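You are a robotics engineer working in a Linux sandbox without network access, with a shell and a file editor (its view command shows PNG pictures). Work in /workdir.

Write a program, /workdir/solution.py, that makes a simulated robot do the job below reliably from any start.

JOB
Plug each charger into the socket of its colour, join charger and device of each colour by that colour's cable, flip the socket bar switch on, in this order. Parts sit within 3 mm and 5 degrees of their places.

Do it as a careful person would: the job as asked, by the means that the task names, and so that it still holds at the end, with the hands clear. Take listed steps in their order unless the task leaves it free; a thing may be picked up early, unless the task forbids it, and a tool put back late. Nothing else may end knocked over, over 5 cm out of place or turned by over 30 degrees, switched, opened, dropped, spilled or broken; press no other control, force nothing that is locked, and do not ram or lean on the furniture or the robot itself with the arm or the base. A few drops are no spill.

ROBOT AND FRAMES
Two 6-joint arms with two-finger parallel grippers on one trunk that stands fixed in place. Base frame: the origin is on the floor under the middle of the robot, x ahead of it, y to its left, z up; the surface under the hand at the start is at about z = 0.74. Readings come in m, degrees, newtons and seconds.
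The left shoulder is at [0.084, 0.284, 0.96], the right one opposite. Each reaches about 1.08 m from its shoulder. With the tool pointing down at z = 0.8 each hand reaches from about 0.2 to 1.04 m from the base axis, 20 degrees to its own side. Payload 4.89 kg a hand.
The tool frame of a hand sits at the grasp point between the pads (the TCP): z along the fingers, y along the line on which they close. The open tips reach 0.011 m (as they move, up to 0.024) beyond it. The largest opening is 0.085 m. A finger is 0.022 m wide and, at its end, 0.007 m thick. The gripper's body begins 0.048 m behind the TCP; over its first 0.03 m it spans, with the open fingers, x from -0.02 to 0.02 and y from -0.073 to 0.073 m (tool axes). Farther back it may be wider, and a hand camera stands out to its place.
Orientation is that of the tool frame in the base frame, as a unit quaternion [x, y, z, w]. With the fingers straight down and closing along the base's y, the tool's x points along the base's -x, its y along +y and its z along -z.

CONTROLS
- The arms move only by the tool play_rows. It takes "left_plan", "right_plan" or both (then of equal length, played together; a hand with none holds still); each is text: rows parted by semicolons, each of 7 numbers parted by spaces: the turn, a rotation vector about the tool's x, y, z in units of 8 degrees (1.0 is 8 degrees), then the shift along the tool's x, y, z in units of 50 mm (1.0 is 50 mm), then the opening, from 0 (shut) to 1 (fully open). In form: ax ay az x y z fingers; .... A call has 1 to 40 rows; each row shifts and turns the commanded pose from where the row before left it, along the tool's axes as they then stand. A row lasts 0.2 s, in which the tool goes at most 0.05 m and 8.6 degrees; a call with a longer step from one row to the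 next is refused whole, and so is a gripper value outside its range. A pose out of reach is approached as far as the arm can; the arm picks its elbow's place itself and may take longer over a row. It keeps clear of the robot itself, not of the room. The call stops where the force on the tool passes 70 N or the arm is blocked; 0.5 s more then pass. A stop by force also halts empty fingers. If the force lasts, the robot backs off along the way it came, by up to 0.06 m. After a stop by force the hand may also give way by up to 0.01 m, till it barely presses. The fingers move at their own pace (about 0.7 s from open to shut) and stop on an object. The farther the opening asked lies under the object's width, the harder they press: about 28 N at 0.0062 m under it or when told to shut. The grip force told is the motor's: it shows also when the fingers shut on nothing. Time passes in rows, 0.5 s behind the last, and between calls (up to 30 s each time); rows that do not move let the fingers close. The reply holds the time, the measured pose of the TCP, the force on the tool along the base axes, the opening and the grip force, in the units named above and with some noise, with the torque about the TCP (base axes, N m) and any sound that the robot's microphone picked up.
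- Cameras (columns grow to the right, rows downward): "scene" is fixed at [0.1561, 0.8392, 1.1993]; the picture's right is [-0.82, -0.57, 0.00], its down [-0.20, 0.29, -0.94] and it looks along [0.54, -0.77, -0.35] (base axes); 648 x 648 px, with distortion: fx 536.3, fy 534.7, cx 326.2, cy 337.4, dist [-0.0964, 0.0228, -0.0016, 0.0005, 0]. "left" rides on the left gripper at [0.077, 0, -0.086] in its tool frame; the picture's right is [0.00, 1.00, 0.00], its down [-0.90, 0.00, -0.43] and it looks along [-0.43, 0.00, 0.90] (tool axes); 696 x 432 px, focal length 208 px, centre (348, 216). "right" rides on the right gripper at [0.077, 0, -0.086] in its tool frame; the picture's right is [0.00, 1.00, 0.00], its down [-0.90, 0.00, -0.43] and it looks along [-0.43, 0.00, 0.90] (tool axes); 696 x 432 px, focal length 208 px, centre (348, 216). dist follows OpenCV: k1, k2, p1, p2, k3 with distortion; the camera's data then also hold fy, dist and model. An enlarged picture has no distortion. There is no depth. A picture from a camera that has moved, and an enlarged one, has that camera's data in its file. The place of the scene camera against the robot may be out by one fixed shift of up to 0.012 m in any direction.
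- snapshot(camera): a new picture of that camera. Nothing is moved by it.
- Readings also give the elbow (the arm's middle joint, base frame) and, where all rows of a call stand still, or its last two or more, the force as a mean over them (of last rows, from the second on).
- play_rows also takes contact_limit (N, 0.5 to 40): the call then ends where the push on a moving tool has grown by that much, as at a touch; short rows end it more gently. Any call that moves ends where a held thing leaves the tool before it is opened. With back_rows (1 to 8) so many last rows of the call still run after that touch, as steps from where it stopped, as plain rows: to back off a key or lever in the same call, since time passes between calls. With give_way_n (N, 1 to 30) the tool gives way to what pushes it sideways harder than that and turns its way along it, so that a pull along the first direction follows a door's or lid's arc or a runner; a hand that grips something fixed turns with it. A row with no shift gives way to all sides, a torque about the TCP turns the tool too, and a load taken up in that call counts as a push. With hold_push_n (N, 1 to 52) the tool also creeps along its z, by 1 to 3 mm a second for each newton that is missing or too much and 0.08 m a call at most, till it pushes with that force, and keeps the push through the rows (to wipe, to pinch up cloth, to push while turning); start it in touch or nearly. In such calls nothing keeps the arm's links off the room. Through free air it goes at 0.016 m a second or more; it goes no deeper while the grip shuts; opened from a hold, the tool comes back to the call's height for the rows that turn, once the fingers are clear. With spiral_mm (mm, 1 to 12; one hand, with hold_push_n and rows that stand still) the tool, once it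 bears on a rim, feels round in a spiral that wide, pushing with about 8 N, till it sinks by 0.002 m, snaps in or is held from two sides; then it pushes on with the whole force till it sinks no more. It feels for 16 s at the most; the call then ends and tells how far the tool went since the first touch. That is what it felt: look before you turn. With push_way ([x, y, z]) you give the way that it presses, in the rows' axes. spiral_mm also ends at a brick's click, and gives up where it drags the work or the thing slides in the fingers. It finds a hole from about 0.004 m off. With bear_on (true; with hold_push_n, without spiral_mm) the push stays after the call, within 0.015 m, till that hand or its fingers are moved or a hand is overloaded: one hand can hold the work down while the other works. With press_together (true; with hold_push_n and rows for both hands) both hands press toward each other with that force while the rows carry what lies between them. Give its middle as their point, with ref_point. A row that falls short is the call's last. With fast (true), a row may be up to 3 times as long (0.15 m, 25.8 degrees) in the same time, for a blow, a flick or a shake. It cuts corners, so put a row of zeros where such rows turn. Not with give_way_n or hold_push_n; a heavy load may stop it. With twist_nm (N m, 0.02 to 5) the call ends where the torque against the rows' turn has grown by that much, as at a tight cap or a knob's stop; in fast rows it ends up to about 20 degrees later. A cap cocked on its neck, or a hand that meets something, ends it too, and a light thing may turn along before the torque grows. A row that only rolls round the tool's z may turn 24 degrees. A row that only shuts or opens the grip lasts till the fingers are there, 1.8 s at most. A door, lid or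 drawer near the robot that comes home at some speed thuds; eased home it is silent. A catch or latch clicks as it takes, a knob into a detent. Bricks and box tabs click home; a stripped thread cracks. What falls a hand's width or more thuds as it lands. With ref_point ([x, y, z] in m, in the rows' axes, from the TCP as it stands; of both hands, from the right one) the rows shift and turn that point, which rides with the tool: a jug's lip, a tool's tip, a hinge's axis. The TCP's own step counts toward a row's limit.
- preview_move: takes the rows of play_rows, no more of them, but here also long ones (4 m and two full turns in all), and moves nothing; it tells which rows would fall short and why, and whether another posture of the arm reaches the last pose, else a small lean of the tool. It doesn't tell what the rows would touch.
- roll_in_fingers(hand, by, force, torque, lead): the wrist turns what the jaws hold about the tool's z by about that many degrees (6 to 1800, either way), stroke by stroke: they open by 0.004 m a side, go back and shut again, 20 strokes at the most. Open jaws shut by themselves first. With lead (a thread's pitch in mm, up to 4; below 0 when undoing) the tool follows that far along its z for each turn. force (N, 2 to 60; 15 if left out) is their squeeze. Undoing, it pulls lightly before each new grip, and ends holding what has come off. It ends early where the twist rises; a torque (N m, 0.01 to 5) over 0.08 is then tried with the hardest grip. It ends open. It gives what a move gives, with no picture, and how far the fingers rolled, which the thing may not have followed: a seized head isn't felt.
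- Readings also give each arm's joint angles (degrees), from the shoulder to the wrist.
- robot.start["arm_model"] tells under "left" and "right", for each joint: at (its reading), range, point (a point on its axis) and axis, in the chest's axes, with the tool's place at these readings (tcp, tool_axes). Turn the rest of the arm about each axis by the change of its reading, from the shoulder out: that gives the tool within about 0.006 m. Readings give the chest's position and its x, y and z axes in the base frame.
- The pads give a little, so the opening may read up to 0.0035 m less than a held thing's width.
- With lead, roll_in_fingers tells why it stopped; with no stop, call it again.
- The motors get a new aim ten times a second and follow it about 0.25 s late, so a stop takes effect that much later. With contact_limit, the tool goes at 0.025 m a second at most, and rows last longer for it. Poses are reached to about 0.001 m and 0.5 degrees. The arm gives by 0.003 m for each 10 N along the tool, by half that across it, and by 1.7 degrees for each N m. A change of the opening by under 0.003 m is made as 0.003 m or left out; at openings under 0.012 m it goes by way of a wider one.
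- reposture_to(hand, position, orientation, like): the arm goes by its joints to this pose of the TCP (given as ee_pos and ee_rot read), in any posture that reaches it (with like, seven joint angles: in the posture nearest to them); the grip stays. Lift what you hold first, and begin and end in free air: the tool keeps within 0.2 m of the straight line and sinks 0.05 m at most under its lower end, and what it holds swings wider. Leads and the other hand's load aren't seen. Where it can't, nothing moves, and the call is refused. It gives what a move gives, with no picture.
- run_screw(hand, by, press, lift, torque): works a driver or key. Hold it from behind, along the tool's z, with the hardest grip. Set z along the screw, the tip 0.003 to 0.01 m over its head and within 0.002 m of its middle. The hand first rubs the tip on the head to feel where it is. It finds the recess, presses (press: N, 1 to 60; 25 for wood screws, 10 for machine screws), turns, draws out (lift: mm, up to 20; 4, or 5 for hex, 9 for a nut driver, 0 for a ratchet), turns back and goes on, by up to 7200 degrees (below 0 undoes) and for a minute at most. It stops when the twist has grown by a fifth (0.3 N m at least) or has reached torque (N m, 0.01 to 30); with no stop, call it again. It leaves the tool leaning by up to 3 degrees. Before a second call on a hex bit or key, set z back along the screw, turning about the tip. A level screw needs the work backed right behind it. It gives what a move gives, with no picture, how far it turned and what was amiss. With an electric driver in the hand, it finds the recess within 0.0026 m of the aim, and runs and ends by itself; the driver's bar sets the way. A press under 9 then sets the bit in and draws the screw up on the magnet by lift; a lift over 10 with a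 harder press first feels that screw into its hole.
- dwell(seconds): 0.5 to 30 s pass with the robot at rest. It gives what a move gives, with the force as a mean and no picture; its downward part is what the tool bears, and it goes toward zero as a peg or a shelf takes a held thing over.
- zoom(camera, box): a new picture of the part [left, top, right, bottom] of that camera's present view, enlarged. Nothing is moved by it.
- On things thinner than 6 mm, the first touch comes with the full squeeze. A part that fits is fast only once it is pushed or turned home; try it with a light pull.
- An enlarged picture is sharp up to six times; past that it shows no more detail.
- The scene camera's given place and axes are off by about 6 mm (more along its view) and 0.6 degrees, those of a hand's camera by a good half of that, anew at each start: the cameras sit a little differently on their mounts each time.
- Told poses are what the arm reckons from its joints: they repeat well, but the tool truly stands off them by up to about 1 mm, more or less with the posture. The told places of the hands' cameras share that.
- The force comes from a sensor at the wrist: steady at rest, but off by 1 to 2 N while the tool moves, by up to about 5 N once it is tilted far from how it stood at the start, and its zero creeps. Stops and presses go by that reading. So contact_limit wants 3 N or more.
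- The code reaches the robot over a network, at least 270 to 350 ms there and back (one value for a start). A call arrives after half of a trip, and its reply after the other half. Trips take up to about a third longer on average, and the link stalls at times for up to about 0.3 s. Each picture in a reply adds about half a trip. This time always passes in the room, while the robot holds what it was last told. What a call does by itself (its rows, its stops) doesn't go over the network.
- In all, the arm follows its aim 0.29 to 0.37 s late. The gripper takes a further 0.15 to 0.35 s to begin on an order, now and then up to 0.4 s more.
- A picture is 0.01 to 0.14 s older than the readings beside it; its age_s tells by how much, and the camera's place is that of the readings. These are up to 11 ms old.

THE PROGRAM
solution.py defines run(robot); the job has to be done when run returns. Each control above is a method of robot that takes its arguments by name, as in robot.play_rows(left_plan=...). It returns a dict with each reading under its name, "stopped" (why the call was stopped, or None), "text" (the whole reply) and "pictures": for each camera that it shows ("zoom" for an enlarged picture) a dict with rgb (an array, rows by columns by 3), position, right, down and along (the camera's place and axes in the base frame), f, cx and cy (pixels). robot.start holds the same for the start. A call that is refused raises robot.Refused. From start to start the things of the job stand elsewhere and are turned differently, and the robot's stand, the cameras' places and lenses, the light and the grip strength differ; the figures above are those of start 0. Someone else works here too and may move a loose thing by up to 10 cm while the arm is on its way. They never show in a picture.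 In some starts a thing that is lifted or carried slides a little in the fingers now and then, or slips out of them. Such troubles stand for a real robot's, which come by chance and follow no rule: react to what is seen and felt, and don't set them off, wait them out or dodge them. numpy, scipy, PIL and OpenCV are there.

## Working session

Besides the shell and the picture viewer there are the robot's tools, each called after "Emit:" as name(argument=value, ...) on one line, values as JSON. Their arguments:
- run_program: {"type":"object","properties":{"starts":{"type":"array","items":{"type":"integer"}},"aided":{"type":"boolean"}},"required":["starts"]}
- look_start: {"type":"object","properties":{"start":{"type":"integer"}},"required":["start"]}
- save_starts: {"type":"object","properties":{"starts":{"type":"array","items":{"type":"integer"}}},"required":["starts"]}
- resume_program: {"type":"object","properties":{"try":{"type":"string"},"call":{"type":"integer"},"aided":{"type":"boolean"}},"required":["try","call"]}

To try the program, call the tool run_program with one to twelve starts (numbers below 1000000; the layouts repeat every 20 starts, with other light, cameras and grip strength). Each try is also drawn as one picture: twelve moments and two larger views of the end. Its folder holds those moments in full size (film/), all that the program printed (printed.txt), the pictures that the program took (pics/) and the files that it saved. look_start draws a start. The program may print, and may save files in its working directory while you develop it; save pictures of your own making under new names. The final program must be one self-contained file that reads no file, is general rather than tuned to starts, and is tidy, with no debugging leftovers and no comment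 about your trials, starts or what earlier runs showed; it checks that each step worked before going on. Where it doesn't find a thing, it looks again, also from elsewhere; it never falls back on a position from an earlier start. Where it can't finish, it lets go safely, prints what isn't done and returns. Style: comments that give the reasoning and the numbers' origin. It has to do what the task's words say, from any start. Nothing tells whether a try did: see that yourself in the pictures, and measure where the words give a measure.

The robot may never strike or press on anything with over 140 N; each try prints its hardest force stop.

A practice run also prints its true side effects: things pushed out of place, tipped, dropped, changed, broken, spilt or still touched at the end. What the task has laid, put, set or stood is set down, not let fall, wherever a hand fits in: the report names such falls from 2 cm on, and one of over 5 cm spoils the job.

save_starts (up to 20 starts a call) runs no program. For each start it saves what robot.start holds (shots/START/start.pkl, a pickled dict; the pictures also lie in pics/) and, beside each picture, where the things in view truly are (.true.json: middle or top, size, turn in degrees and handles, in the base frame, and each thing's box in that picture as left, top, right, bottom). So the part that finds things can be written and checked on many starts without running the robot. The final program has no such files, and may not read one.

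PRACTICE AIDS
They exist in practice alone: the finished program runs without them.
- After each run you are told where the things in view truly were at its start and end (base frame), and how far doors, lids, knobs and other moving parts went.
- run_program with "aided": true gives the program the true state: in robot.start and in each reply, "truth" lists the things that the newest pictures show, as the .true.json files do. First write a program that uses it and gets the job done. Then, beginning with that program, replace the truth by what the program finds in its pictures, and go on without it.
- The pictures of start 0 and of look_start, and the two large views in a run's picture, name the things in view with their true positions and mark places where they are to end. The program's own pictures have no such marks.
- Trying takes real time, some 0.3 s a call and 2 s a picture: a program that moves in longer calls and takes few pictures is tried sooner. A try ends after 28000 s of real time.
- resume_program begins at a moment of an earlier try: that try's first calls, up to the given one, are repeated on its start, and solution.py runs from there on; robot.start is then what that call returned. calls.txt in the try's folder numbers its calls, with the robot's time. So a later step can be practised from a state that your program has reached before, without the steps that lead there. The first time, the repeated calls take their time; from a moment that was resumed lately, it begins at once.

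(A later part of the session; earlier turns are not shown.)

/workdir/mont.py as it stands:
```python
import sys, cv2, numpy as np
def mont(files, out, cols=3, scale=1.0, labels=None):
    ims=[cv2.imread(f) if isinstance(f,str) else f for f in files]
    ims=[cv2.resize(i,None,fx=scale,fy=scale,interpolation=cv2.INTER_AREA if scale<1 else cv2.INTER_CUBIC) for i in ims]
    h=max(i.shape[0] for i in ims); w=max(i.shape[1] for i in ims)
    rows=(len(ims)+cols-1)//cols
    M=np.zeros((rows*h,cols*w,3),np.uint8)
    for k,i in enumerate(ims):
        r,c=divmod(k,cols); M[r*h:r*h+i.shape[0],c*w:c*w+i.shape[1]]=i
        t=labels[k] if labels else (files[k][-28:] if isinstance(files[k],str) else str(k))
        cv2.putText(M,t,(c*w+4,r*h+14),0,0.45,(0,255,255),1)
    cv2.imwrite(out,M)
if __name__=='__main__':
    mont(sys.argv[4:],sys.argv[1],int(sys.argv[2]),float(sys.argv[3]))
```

```bash
cd /workdir; D=$(ls -d runs/*|tail -1); head -52 $D/printed.txt; python3 mont.py v/a.png 4 0.7 $D/pics/*zoom.png
```

```text
l  t 2.5 [0.5955 0.2747 0.8409] e [ 0.1  0.7 -0.7] [ 0.2 -0.1  0.1] F [ 0.03 -0.26  0.21] T [0.0, -0.05, 0.03] o 0.0853 0.2  
l  t 5.1 [0.5586 0.2802 0.8471] e [-0.2 -0.2 -0. ] [-0.1 -0.   0.1] F [0.99 1.08 2.17] T [-0.14, 0.24, -0.12] o 0.0853 0.0  
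l  t 8.5 [0.6289 0.2679 0.838 ] e [ 0.2 -0.2  0.2] [0.1 0.  0. ] F [-1.93 -1.36  0.72] T [0.13, -0.2, -0.08] o 0.0853 0.0  
l  t 12.9 [0.5619 0.2506 0.8774] e [-0.1  0.1  0.3] [-0.1 -0.2 -0.4] F [-1.09  0.25 -0.65] T [0.02, -0.23, -0.08] o 0.0853 0.0  
l  t 16.7 [0.6601 0.3301 0.8799] e [ 0.1  0.1 -0.1] [-0.1  0.2  0.1] F [ 0.  -0.4  0.4] T [0.05, -0.02, 0.0] o 0.0853 0.1  
l at t 18.4 [0.6669 0.3407 0.7875] e [-0.2 -0.7 -0.5] [0.  0.2 0.1] F [0.1 0.6 0.7] T [-0.09, 0.0, 0.01] o 0.0623 0.0  
l fingers 0 -> 0.04 28.4 [0.667  0.3408 0.7877] [0.1  0.38 0.63] 
l pre t 24.2 [0.7579 0.4115 0.7917] e [-0.5 -0.1 -0.3] [ 0.2  0.  -0.2] F [-0.1  0.   0. ] T [0.01, -0.02, 0.0] o 0.04 28.0  
l  t 26.3 [0.7643 0.4119 0.7914] e [-0.1  0.3 -0.6] [ 0.2  0.  -0.2] F [-0.14 -0.23 -0.34] T [0.03, -0.02, -0.01] o 0.04 27.5  
l x10 t 27.9 [0.7687 0.4113 0.792 ] e [ 0.3 -0.3  0. ] [ 0.2  0.  -0.2] F [-0.31  0.34 -0.12] T [-0.07, -0.08, 0.0] o 0.04 27.5  
l x12 t 29.5 [0.7706 0.411  0.7919] e [ 0.2 -0.6 -0.1] [ 0.2  0.  -0.2] F [-1.09  0.01 -0.02] T [-0.07, -0.07, -0.01] o 0.04 27.8  
l x14 t 31.0 [0.7706 0.4111 0.792 ] e [-1.8 -0.5  0. ] [-0.2  0.1 -0.1] F [-8.02 -0.3   1.46] T [-0.03, 0.01, 0.03] o 0.04 27.4  
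l x16 t 32.6 [0.7707 0.411  0.792 ] e [-3.7 -0.6  0. ] [-0.2  0.2 -0.1] F [-12.87   0.28   2.65] T [-0.04, 0.01, 0.08] o 0.04 27.7  
l x18 t 34.1 [0.7708 0.4111 0.7921] e [-5.6 -0.5  0.1] [-0.3  0.5 -0.1] F [-19.53  -0.19   4.14] T [-0.08, 0.02, 0.03] o 0.04 27.8  
l x20 t 35.7 [0.7711 0.4113 0.7911] e [-7.3 -0.3 -0.9] [-0.3  0.7 -0.1] F [-22.19   0.69   3.63] T [-0.03, 0.08, 0.04] o 0.04 28.0  
l x22 t 37.2 [0.7724 0.4112 0.7896] e [-8.  -0.4 -2.4] [-0.3  1.  -0.1] F [-26.09  -0.42   1.4 ] T [0.01, 0.12, 0.04] o 0.04 27.8  
l  t 39.2 [0.7724 0.4111 0.7893] e [ 0.  -0.1 -0.3] [-0.2 -0.2 -0.2] F [-1.47  0.28 -0.81] T [0.04, -0.03, 0.02] o 0.04 27.4  
l fingers 0.055 -> 0.0551 0.1 [0.7723 0.4111 0.7893] [-0.37  0.01 -0.06] 
l  t 42.9 [0.772  0.4112 0.869 ] e [-0.4  0.  -0.6] [-0.2 -0.2 -0.2] F [-0.1  0.5 -0.2] T [-0.07, -0.04, 0.0] o 0.0551 0.0  
l at t 45.9 [0.6531 0.2616 0.7891] e [-0.  -0.8  1.1] [-0.4 -0.1  0.4] F [0.1 0.1 0.6] T [-0.02, 0.01, 0.0] o 0.0621 0.1  
l fingers 0 -> 0.04 27.2 [0.653  0.2617 0.7894] [0.01 0.18 0.55] 
l pre t 51.9 [0.759  0.259  0.7923] e [ 0.6 -0.6  0.3] [-0.1 -0.1  0.1] F [-0.2  0.1 -0.3] T [-0.02, -0.05, -0.01] o 0.04 28.0  
l  t 53.9 [0.7645 0.2591 0.7925] e [ 0.1 -0.5  0.5] [-0.1 -0.1  0.1] F [-0.26  0.13 -0.38] T [-0.01, -0.1, -0.01] o 0.04 27.3  
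l x10 t 55.4 [0.7685 0.2595 0.7924] e [ 0.1 -0.1  0.4] [-0.1 -0.1  0.1] F [-0.63 -0.14 -0.36] T [0.0, -0.1, 0.0] o 0.04 27.3  
l x12 t 56.9 [0.771  0.2597 0.7922] e [0.6 0.1 0.2] [-0.1 -0.1  0.1] F [-0.09  0.03 -0.51] T [-0.06, -0.04, -0.01] o 0.04 27.9  
l x14 t 58.5 [0.7714 0.2596 0.7924] e [-1.   0.   0.4] [-0.1  0.   0.1] F [-4.76  0.91  0.48] T [-0.03, -0.09, -0.01] o 0.04 27.4  
l x16 t 60.0 [0.7715 0.2597 0.7926] e [-2.9  0.1  0.6] [-0.1  0.2  0. ] F [-11.94   1.22   2.57] T [-0.07, -0.01, -0.06] o 0.04 27.0  
l x18 t 61.5 [0.7715 0.2597 0.7927] e [-4.9  0.1  0.7] [-0.1  0.5  0. ] F [-16.34   1.81   3.65] T [-0.01, -0.04, -0.05] o 0.04 27.6  
l x20 t 63.1 [0.7716 0.2598 0.7922] e [-6.8  0.2  0.2] [0.  0.9 0. ] F [-21.89   1.51   3.56] T [0.04, 0.07, -0.03] o 0.04 27.7  
l x22 t 64.7 [0.7728 0.2596 0.7903] e [-7.6  0.  -1.7] [0.  1.1 0. ] F [-25.33   2.05   2.57] T [0.06, 0.21, 0.01] o 0.04 27.5  
l  t 66.7 [0.7726 0.2596 0.7908] e [-0.2  0.   0.5] [-0.1  0.1  0. ] F [-1.49  0.26 -0.85] T [0.0, 0.02, -0.01] o 0.04 27.7  
l fingers 0.055 -> 0.0551 0.1 [0.7725 0.2597 0.791 ] [-0.23  0.   -0.14] 
l  t 70.1 [0.773  0.2595 0.8706] e [ 0.2 -0.1  0.3] [-0.1  0.   0. ] F [-0.1  0.3  0.1] T [-0.04, -0.03, -0.01] o 0.0551 0.0  
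l  t 72.3 [0.6005 0.4501 0.9504] e [0.5 0.1 0.4] [-0.3 -0.1  0. ] F [-0.3  0.   0.1] T [0.0, -0.06, 0.01] o 0.0551 0.0  
r  t 75.2 [0.7285 0.0647 0.8331] e [ 0.1 -0.3  0.1] [0.1 0.2 0. ] F [0.46 0.6  0.29] T [-0.03, 0.03, -0.05] o 0.0853 0.0  
r  t 77.9 [0.7562 0.0653 0.8301] e [-0.3  0.3  0.1] [-0.1 -0.3 -0.1] F [-0.35  0.54 -0.3 ] T [-0.07, 0.01, -0.01] o 0.0853 0.0  
r  t 80.7 [0.7389 0.0627 0.8334] e [-0.   0.4  0.2] [0.2 0.1 0.2] F [-0.01  0.68  0.63] T [-0.08, 0.1, -0.07] o 0.0853 0.1  
r  t 83.5 [ 0.729  -0.0302  0.8329] e [ 0.6 -0.2 -0.1] [ 0.  -0.  -0.1] F [-0.58  0.56  0.12] T [-0.11, 0.01, -0.09] o 0.0853 0.2  
r  t 86.1 [ 0.7561 -0.0299  0.8297] e [-0.4  0.1 -0.3] [-0.1 -0.1 -0.1] F [-0.36  0.7  -0.09] T [-0.09, 0.02, -0.03] o 0.0853 0.0  
r  t 88.9 [ 0.7387 -0.0275  0.8336] e [-0.2 -0.2  0.4] [-0.2  0.1  0. ] F [ 0.21 -0.32 -0.19] T [0.04, 0.09, 0.03] o 0.0853 0.1  
r  t 91.7 [ 0.7285 -0.1269  0.8331] e [0.1 0.1 0.1] [-0.1 -0.2  0.1] F [-0.39 -0.17  0.41] T [-0.08, 0.04, -0.06] o 0.0853 0.0  
r  t 94.4 [ 0.7565 -0.1268  0.8301] e [-0.   0.2  0.1] [ 0.   0.  -0.1] F [-0.43  0.4  -0.58] T [-0.07, -0.03, -0.01] o 0.0853 0.1  
r  t 97.2 [ 0.7389 -0.1243  0.8334] e [-0.  -0.   0.2] [ 0.  -0.2  0. ] F [ 0.05 -0.15 -0.06] T [0.01, 0.0, -0.01] o 0.0853 0.1  
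r  t 100.1 [ 0.7285 -0.2277  0.833 ] e [ 0.1  0.3 -0. ] [ 0.1  0.2 -0.1] F [-0.29  0.26  0.05] T [-0.12, 0.0, -0.1] o 0.0853 0.0  
r  t 102.7 [ 0.7565 -0.2282  0.8301] e [-0.  -0.2  0.1] [0.1 0.1 0. ] F [-0.58  0.23 -0.38] T [-0.07, -0.06, -0.02] o 0.0853 0.1  
r  t 105.8 [ 0.7391 -0.2249  0.8336] e [0.2 0.4 0.4] [-0.2 -0.  -0.1] F [ 0.4  -0.09  0.16] T [-0.01, 0.12, 0.01] o 0.0853 0.0  
r  t 109.4 [ 0.6339 -0.1758  0.8104] e [-0.1 -0.2 -0.3] [0.1 0.  0.2] F [0.09 0.85 0.35] T [-0.09, 0.05, 0.01] o 0.0853 0.0  
r  t 112.2 [ 0.6335 -0.2154  0.82  ] e [-0.5 -0.1  0.2] [-0.   0.2  0. ] F [ 0.27  0.05 -0.16] T [0.08, 0.07, 0.03] o 0.0853 0.1  
r  t 116.4 [ 0.6316 -0.2256  0.8208] e [-0.4  0.4  0.2] [ 0.2 -0.1 -0.1] F [-0.32  0.21  0.28] T [-0.08, 0.03, -0.06] o 0.0853 0.1  
```

View /workdir/v/a.png

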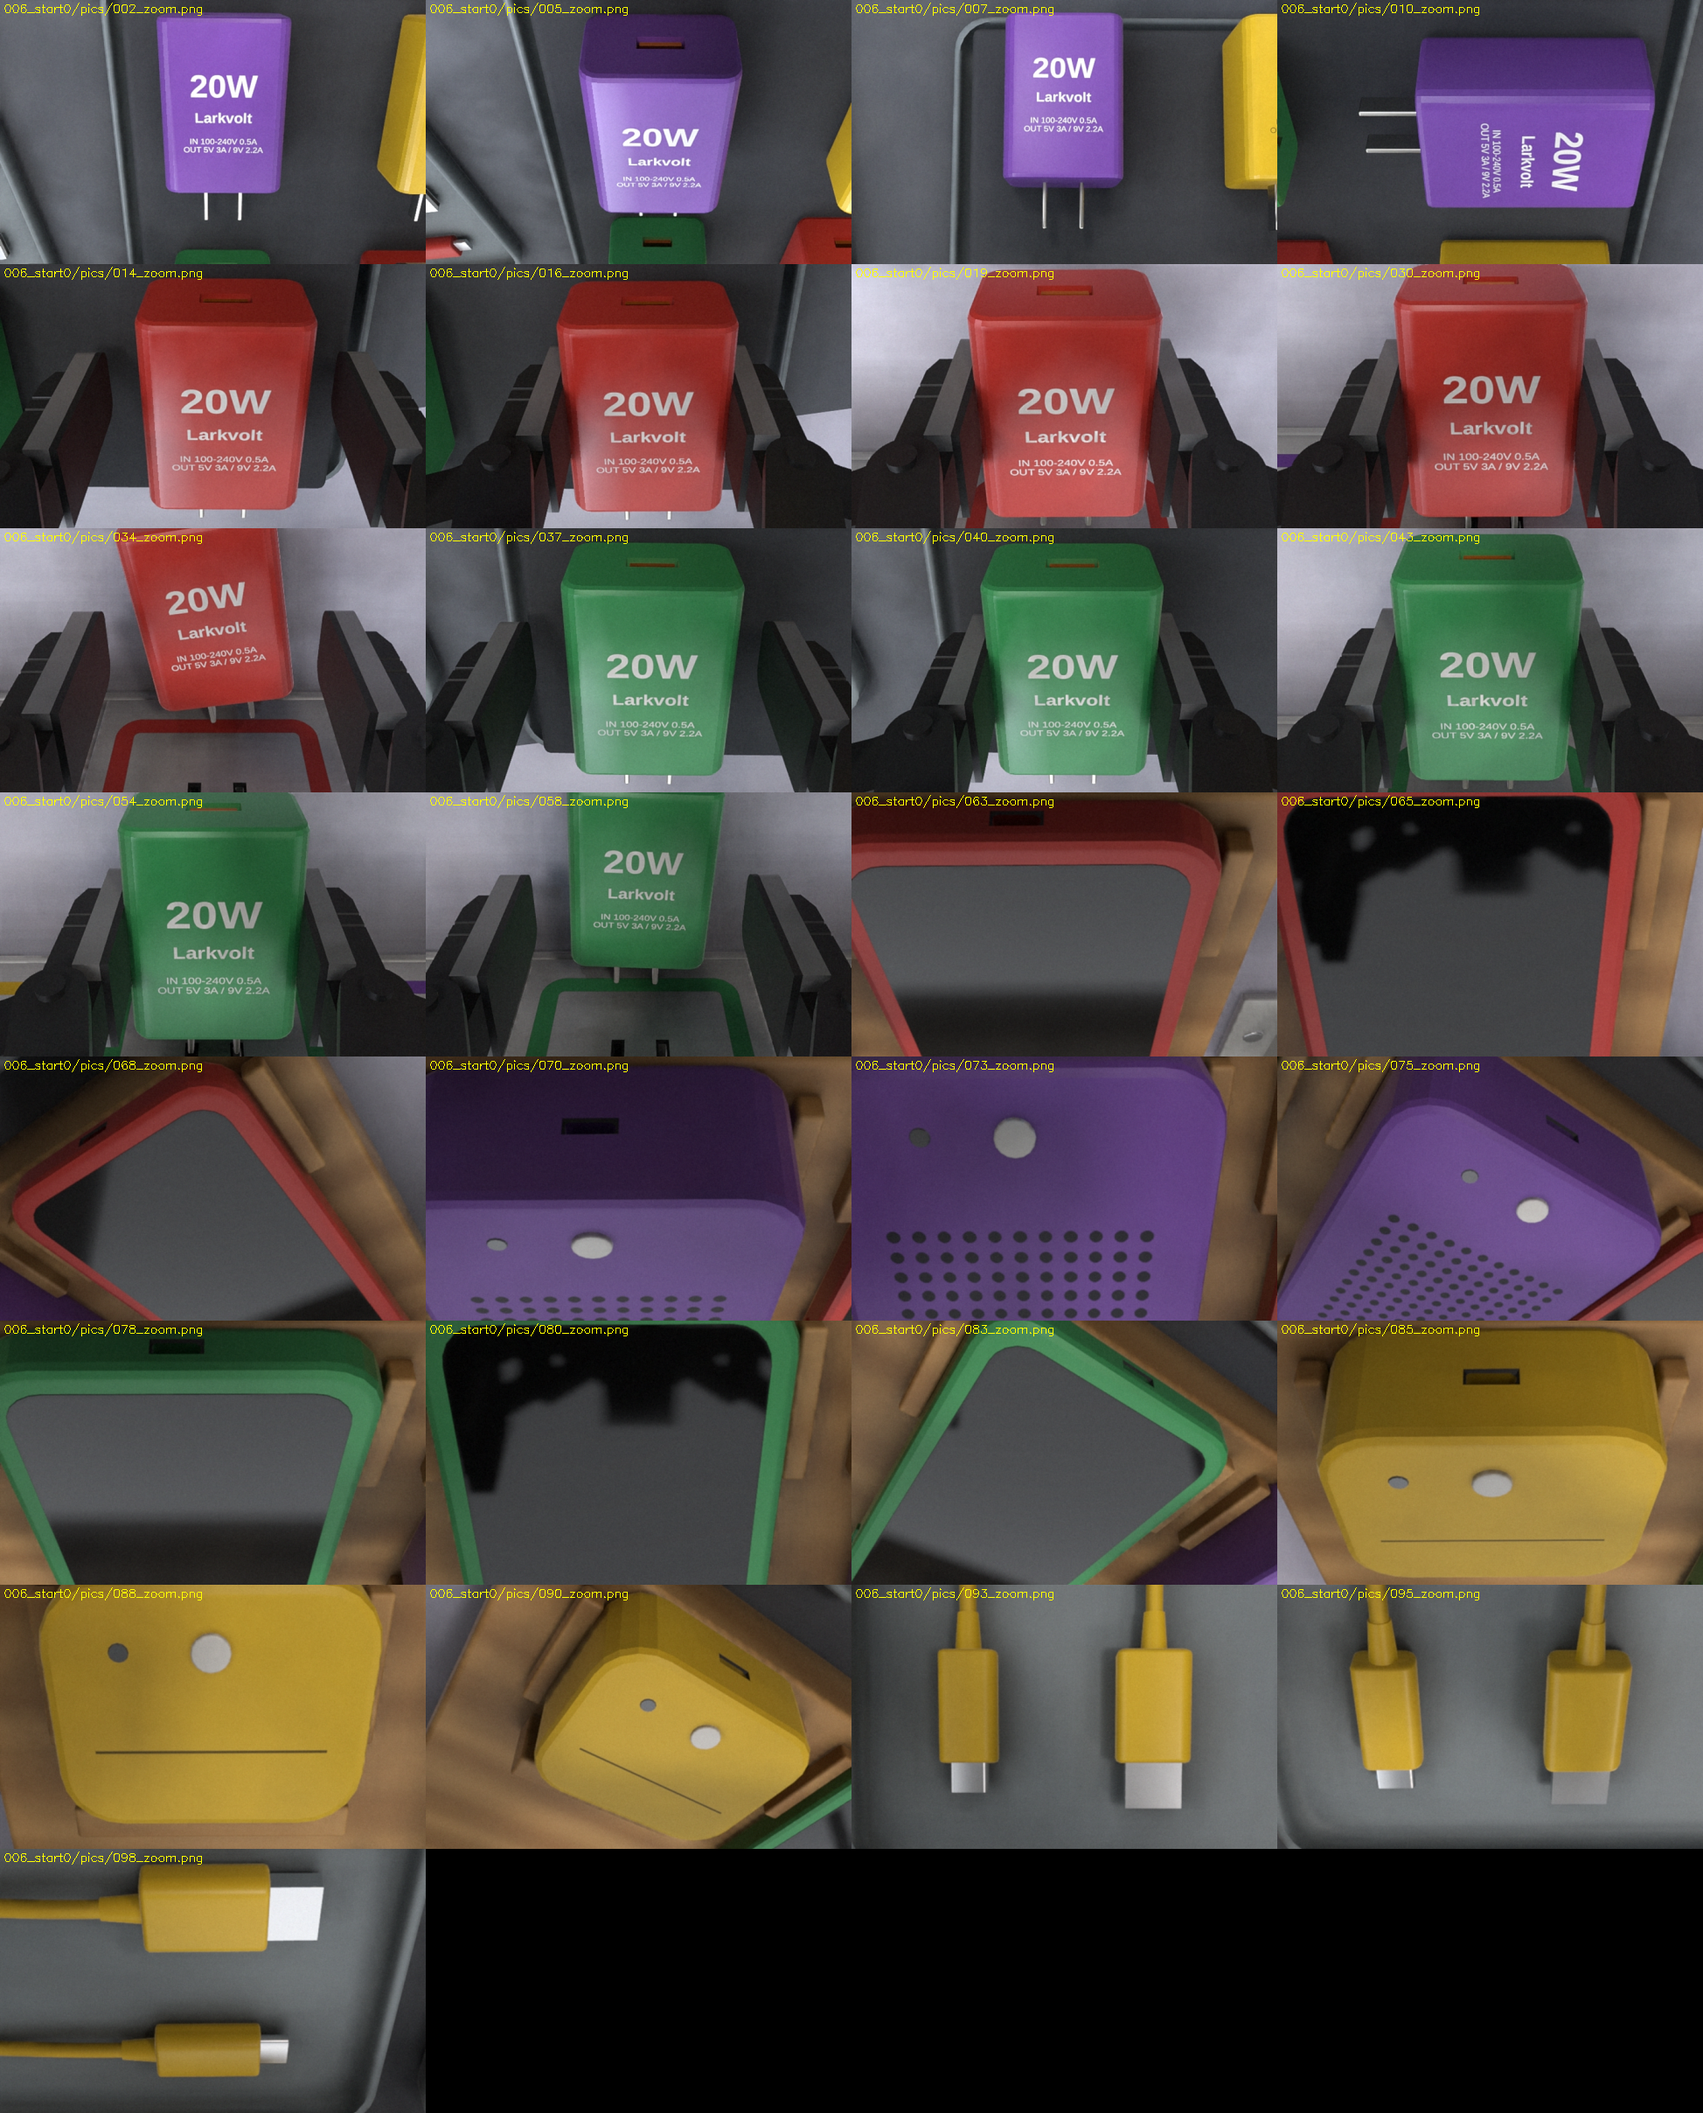

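```bash
cd /workdir; P=runs/006_start0/pics; python3 mont.py v/a.png 2 1.3 $P/016_zoom.png $P/019_zoom.png $P/030_zoom.png $P/043_zoom.png $P/005_zoom.png $P/010_zoom.png; cat $P/016_zoom.json $P/019_zoom.json
```

```text
{"position": [0.5905, 0.3555, 0.8733], "right": [0.1714, 0.9852, 0.0003], "down": [0.8909, -0.1551, 0.4269], "along": [0.4207, -0.0729, -0.9043], "f": 702.2, "cx": 361.5, "cy": 64.1, "age_s": 0.029}{"position": [0.6801, 0.4128, 0.8766], "right": [0.0044, 1.0, 0.0024], "down": [0.9025, -0.0051, 0.4306], "along": [0.4306, 0.0004, -0.9025], "f": 754.2, "cx": 348.0, "cy": 47.4, "age_s": 0.024}
```

View /workdir/v/a.png

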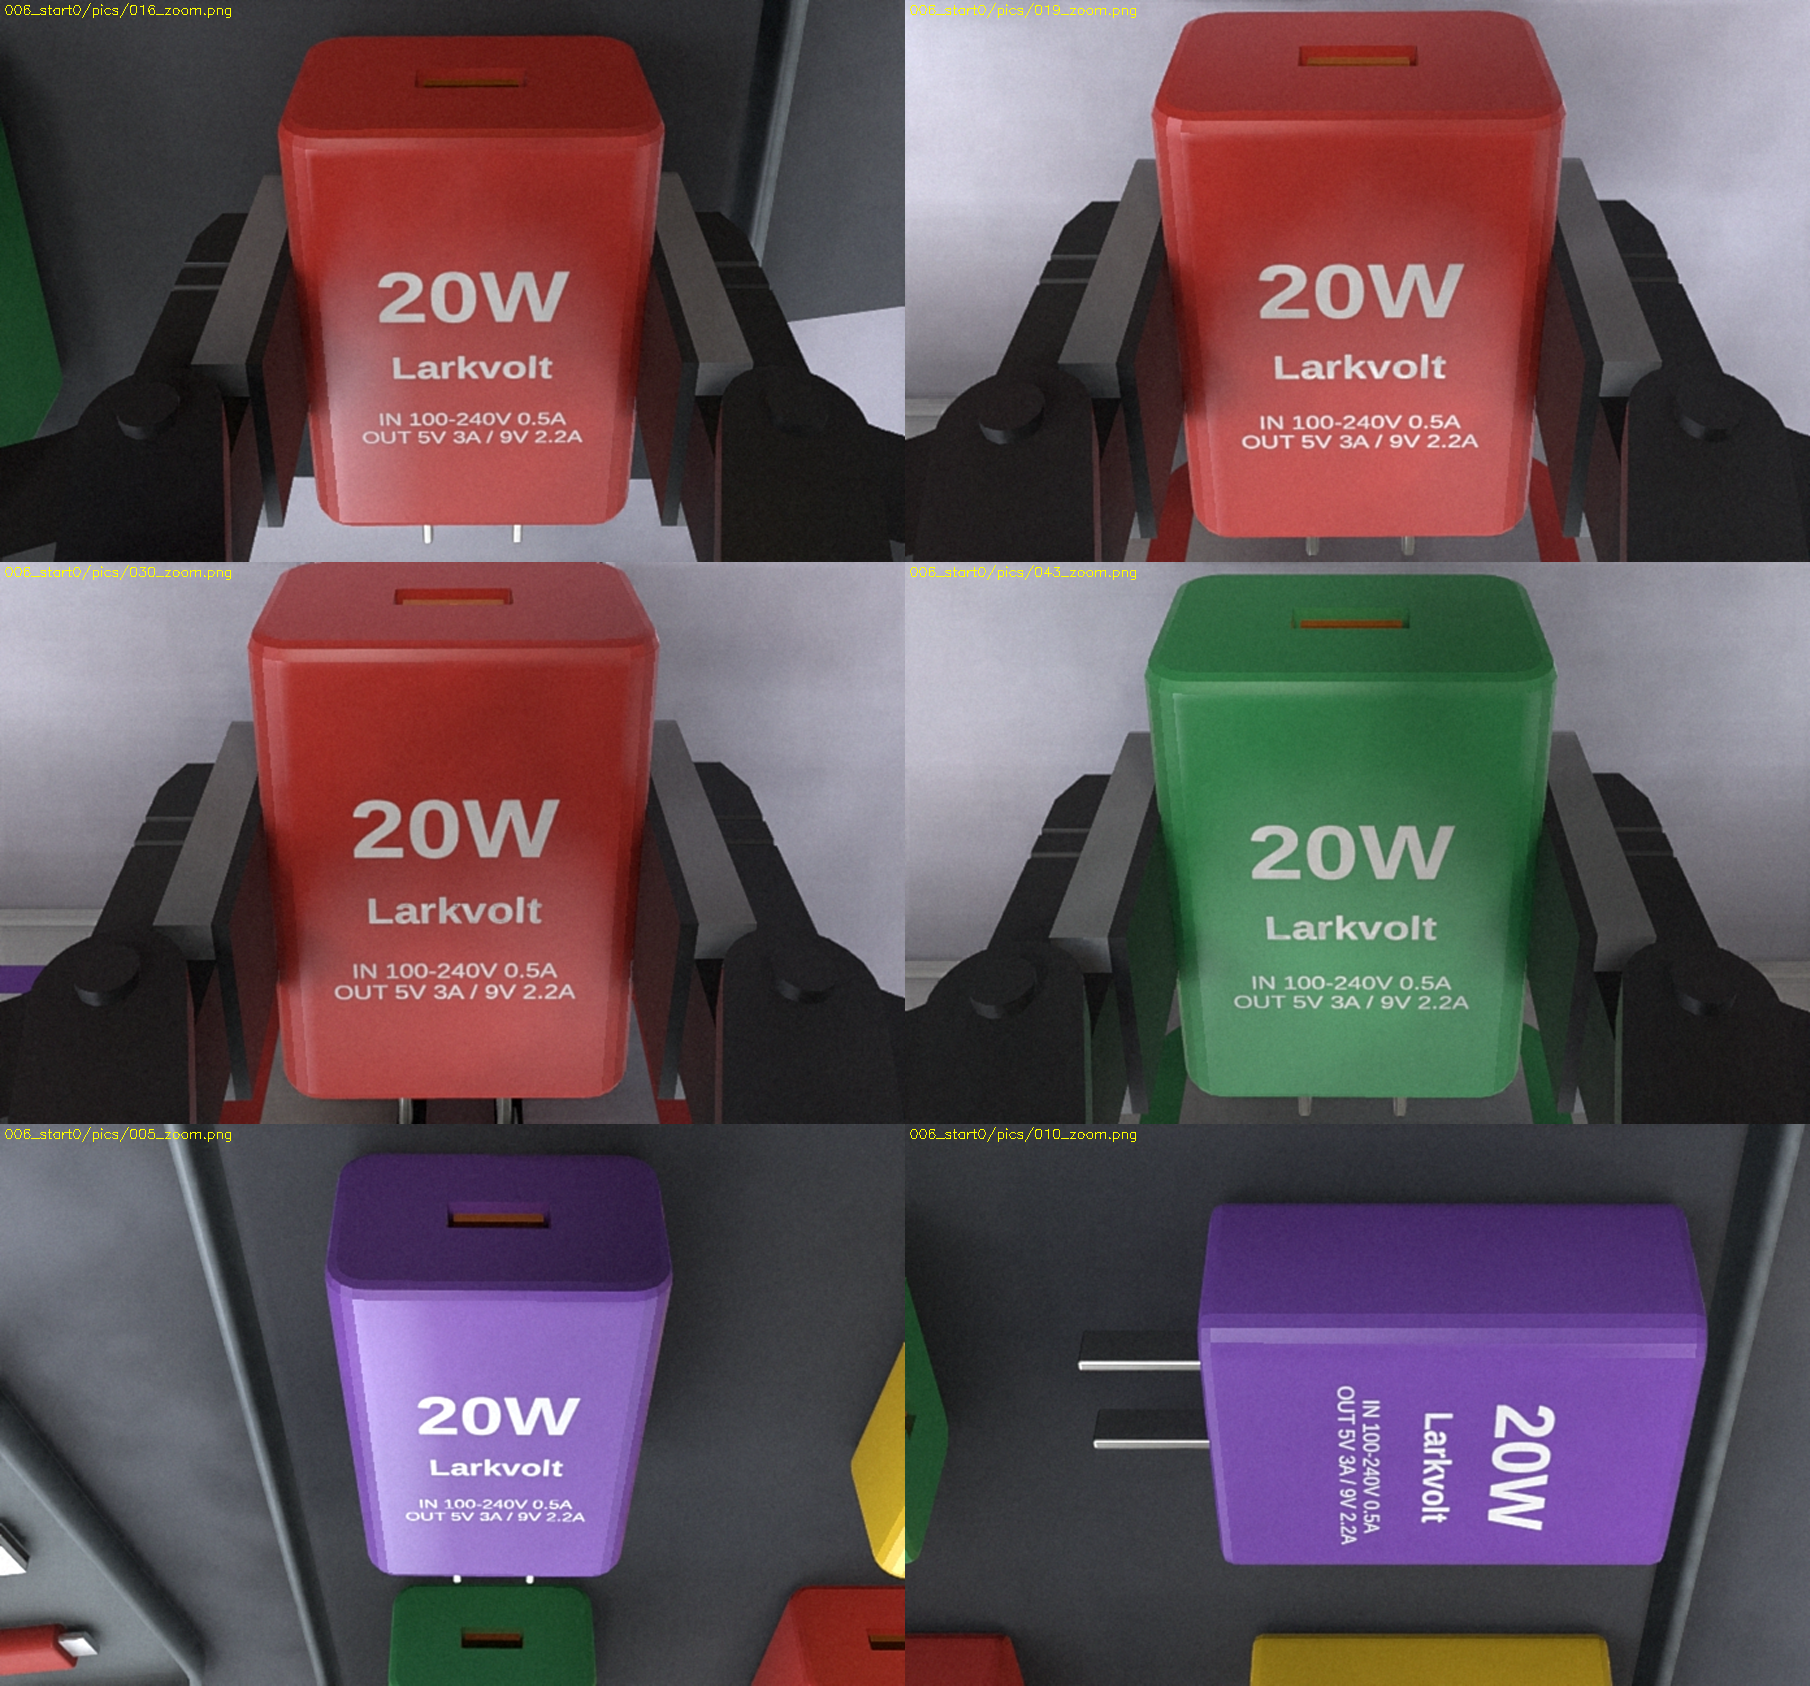

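```bash
cd /workdir; cat > vis0.py <<'E'
import numpy as np, cv2, pickle
from scipy.spatial.transform import Rotation as Rot
from scipy.optimize import least_squares
from scipy import ndimage as ni
from mont import mont
np.set_printoptions(precision=3,suppress=True,linewidth=200)
W=dict(red=[1,-.5,-.5],yellow=[.6,.4,-1],green=[-.8,1,-.2],purple=[.2,-1,.8],dark=[-.33,-.33,-.33],light=[.33,.33,.33])
X0=dict(left=np.array([-0.3977,1.8599,8.1577,-4.0738,1.1292,2.8325]),right=np.array([0.6155,-0.1015,3.8439,-5.3754,-1.7872,2.9425]))
class View:
    def __init__(s,pic,x):
        s.pic=pic; s.rgb=pic['rgb']; s.f=pic['f']; s.c=np.array([pic['cx']-.5,pic['cy']-.5])
        Rc=Rot.from_matrix(np.array([pic['right'],pic['down'],pic['along']]).T).as_matrix()
        s.C=pic['position']*1000+Rc@x[:3]; s.R=Rc@Rot.from_rotvec(x[3:]*1e-3).as_matrix(); s.sig={}
    def px(s,P):
        d=(np.asarray(P)-s.C)@s.R; return s.c+s.f*d[...,:2]/d[...,2:]
    def ray(s,uv):
        uv=np.asarray(uv,float); return np.concatenate([(uv-s.c)/s.f,np.ones(uv.shape[:-1]+(1,))],-1)@s.R.T
    def hit(s,uv,P,n):
        d=s.ray(uv); return s.C+d*(((np.array(P)-s.C)@n)/(d@n))[...,None]
    def signal(s,c):
        if c not in s.sig: s.sig[c]=cv2.GaussianBlur(s.rgb.astype(np.float32)@np.float32(W[c]),(0,0),.8)
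        return s.sig[c]
    def edges(v,c,uv,n,reach,thr=1.5):
        t=np.stack([-n[:,1],n[:,0]],1); s=np.arange(-reach-1,reach+1.01,.25)
        q=uv[:,None,None]+n[:,None,None]*s[None,:,None,None]+np.arange(-2,3)[None,None,:,None]*t[:,None,None]
        prof=ni.map_coordinates(v.signal(c),[q[...,1],q[...,0]],order=1,cval=np.nan).mean(2)
        ok=~np.isnan(prof).any(1)
        gr=-ni.gaussian_filter1d(np.nan_to_num(prof),3,axis=1,order=1,mode='nearest')*4
        j=gr.argmax(1); ok&=(j>2)&(j<len(s)-3); j=np.clip(j,1,len(s)-2); r=np.arange(len(j))
        a,b,c=gr[r,j-1],gr[r,j],gr[r,j+1]; off=s[j]+.125*(a-c)/(a-2*b+c-1e-9)
        return uv+n*off[:,None],ok&(b>thr)
def pose(x): return Rot.from_euler('ZYX',x[3:6],degrees=True).as_matrix(), x[:3]
def rbox(L,Wd,H,r,ch,x0=None):
    V=[]
    for x,ins in ((-L/2,ch),(-L/2+ch,0),(L/2-ch,0),(L/2,ch)):
        for sy in (-1,1):
            for sz in (-1,1):
                for a in np.linspace(0,np.pi/2,5):
                    V.append((x,sy*(Wd/2-r+(r-ins)*np.cos(a)),sz*(H/2-r+(r-ins)*np.sin(a))))
    return np.array(V)
def hull(v,P,gap=6):
    uv=v.px(P); h=cv2.convexHull(uv.astype(np.float32),returnPoints=False)[:,0]; c=uv[h].mean(0)
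    I=[];J=[];A=[];N=[]
    for i,j in zip(h,np.roll(h,-1)):
        d=uv[j]-uv[i]; l=np.linalg.norm(d); k=int(l/gap)
        if k<1: continue
        n=np.array([d[1],-d[0]])/l; n*=np.sign(n@(uv[i]-c))
        for a in (np.arange(k)+.5)/k: I.append(i);J.append(j);A.append(a);N.append(n)
    return np.array(I),np.array(J),np.array(A)[:,None],np.array(N)
def fit(items,x,sigma,reaches,gap=6):
    # items: (view, colour, fn(x)->world verts)
    x=np.array(x,float); x0=x.copy(); sigma=np.array(sigma,float)
    for reach in reaches:
        obs=[]
        for v,c,fn in items:
            P=fn(x); I,J,A,N=hull(v,P,gap); q,ok=v.edges(c,v.px(P[I]*(1-A)+P[J]*A),N,reach)
            obs.append((v,fn,I[ok],J[ok],A[ok],N[ok],q[ok]))
        def res(x):
            o=[]
            for v,fn,I,J,A,N,q in obs:
                P=fn(x); o.append(((v.px(P[I]*(1-A)+P[J]*A)-q)*N).sum(1))
            return np.concatenate(o+[(x-x0)/sigma*.5])
        s=least_squares(res,x,loss='cauchy',f_scale=max(.5,reach/5),x_scale=np.minimum(sigma,1)); x=s.x
    return x,np.median(np.abs(s.fun)),obs
def draw(obs,x,scale=1):
    ims={}
    for v,fn,I,J,A,N,q in obs:
        im=ims.setdefault(id(v),cv2.resize(v.rgb[...,::-1],None,fx=scale,fy=scale,interpolation=cv2.INTER_CUBIC))
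        uv=(v.px(fn(x))+.5)*scale-.5; h=cv2.convexHull(uv.astype(np.float32))
        cv2.polylines(im,[(h*16).astype(np.int32)],True,(255,255,0),1,cv2.LINE_AA,4)
        for u in (q+.5)*scale-.5: cv2.circle(im,tuple(np.round(u).astype(int)),1,(0,255,255),-1)
    return list(ims.values())
E
cat > m1.py <<'E'
from vis0 import *
LOG=pickle.load(open('runs/006_start0/log.pkl','rb'))
Vs=[View(l[3],X0[l[0]]) for l in LOG]
def body(x):
    R,t=pose(x); return rbox(*x[6:11])@R.T+t
x,m,obs=fit([(v,'purple',body) for v in Vs[:4]],[559,281,775,-10,0,0,56,40,27,5,1],[5]*3+[3,1,1]+[3,3,3,3,.5],[20,10,5,3,3])
print(x,m); D=x[6:]
ims=draw(obs,x)
R,t=pose(x)
# prongs and port by hand from the views
def body(x):
    R,t=pose(x); return rbox(*D)@R.T+t
d=np.array([-1.0,1.45,-.8])
for k,c in [(4,'red'),(5,'red'),(6,'red'),(7,'red'),(9,'green'),(10,'green'),(11,'green'),(12,'green')]:
    _,p,Rt,pic,tag=LOG[k]; yaw=-10 if tag in('pre','grip') else 0
    x,m,obs=fit([(Vs[k],c,body)],np.r_[p*1000+d-[0,0,13],yaw,0,0],[5,5,5,3,5,1],[25,15,8,4,3,3])
    R,t=pose(x); print(tag,c,x,'%.2f'%m,'in tool',Rt.T@(t-d-p*1000),'tip',t+R@[D[0]/2+16,0,0]); 
    if tag in('hand','in'): ims+=draw(obs,x)
mont(ims,'v/a.png',2)
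LOG4=pickle.load(open('runs/004_start0/log.pkl','rb'))
v=View(LOG4[4][3],X0['left'])
ys=np.arange(240,360,.1); zs=np.arange(768,790,.1)
G=np.stack(np.broadcast_arrays(813.4,ys[None],zs[:,None]),-1); uv=v.px(G)
im=ni.map_coordinates(v.rgb.mean(2),[uv[...,1],uv[...,0]],order=3); cv2.imwrite('v/b.png',im[::-1]*1.5)
lab,n=ni.label(im<75)
for s in ni.find_objects(lab):
    print('y',ys[s[1].start],ys[s[1].stop-1],'z',zs[s[0].start],zs[s[0].stop-1])
E
python3 m1.py
```

```text
[558.1   281.384 774.192 -10.489   0.088  -0.073  56.53   40.101  27.098   5.025   1.23 ] 0.19676056828044308
pre red [666.023 342.832 774.451 -10.565   0.833  -0.004] 0.15 in tool [-0.053  0.697 12.249] tip [709.533 334.717 773.807]
grip red [666.267 342.196 774.288  -9.803   0.53   -0.019] 0.21 in tool [-0.323 -0.003 12.611] tip [709.884 334.659 773.878]
hand red [757.563 412.525 777.796  -0.237   0.112   0.039] 0.25 in tool [-0.665 -0.475 13.102] tip [801.827 412.342 777.709]
in red [769.901 412.369 776.371  -0.032  -2.972  -0.288] 0.30 in tool [ 1.275 -0.209 12.455] tip [814.106 412.344 778.666]
pre green [651.581 264.209 774.522 -10.558   0.884   0.055] 0.14 in tool [ 0.74   1.136 13.77 ] tip [695.092 256.1   773.839]
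grip green [651.627 263.172 774.317  -9.669   0.487   0.21 ] 0.16 in tool [ 0.378  0.043 14.283] tip [695.262 255.737 773.941]
hand green [757.81  260.497 777.199   0.087   0.303   0.274] 0.25 in tool [ 0.218  0.076 14.3  ] tip [802.075 260.564 776.965]
in green [769.857 261.158 775.591  -0.073  -2.073   0.226] 0.31 in tool [ 1.664  0.108 13.945] tip [814.093 261.102 777.192]
y 287.1999999999973 292.599999999997 z 768.0 789.900000000005
y 305.49999999999625 310.99999999999596 z 768.0 789.900000000005
y 299.19999999999663 299.29999999999666 z 769.8000000000004 770.1000000000005
y 252.99999999999926 256.59999999999906 z 776.700000000002 785.1000000000039
y 265.69999999999857 269.29999999999836 z 776.700000000002 785.1000000000039
y 328.899999999995 332.49999999999477 z 776.700000000002 785.2000000000039
y 341.5999999999942 345.199999999994 z 776.700000000002 785.2000000000039[ WARN:0@2.607] global loadsave.cpp:1063 imwrite_ Unsupported depth image for selected encoder is fallbacked to CV_8U.
```

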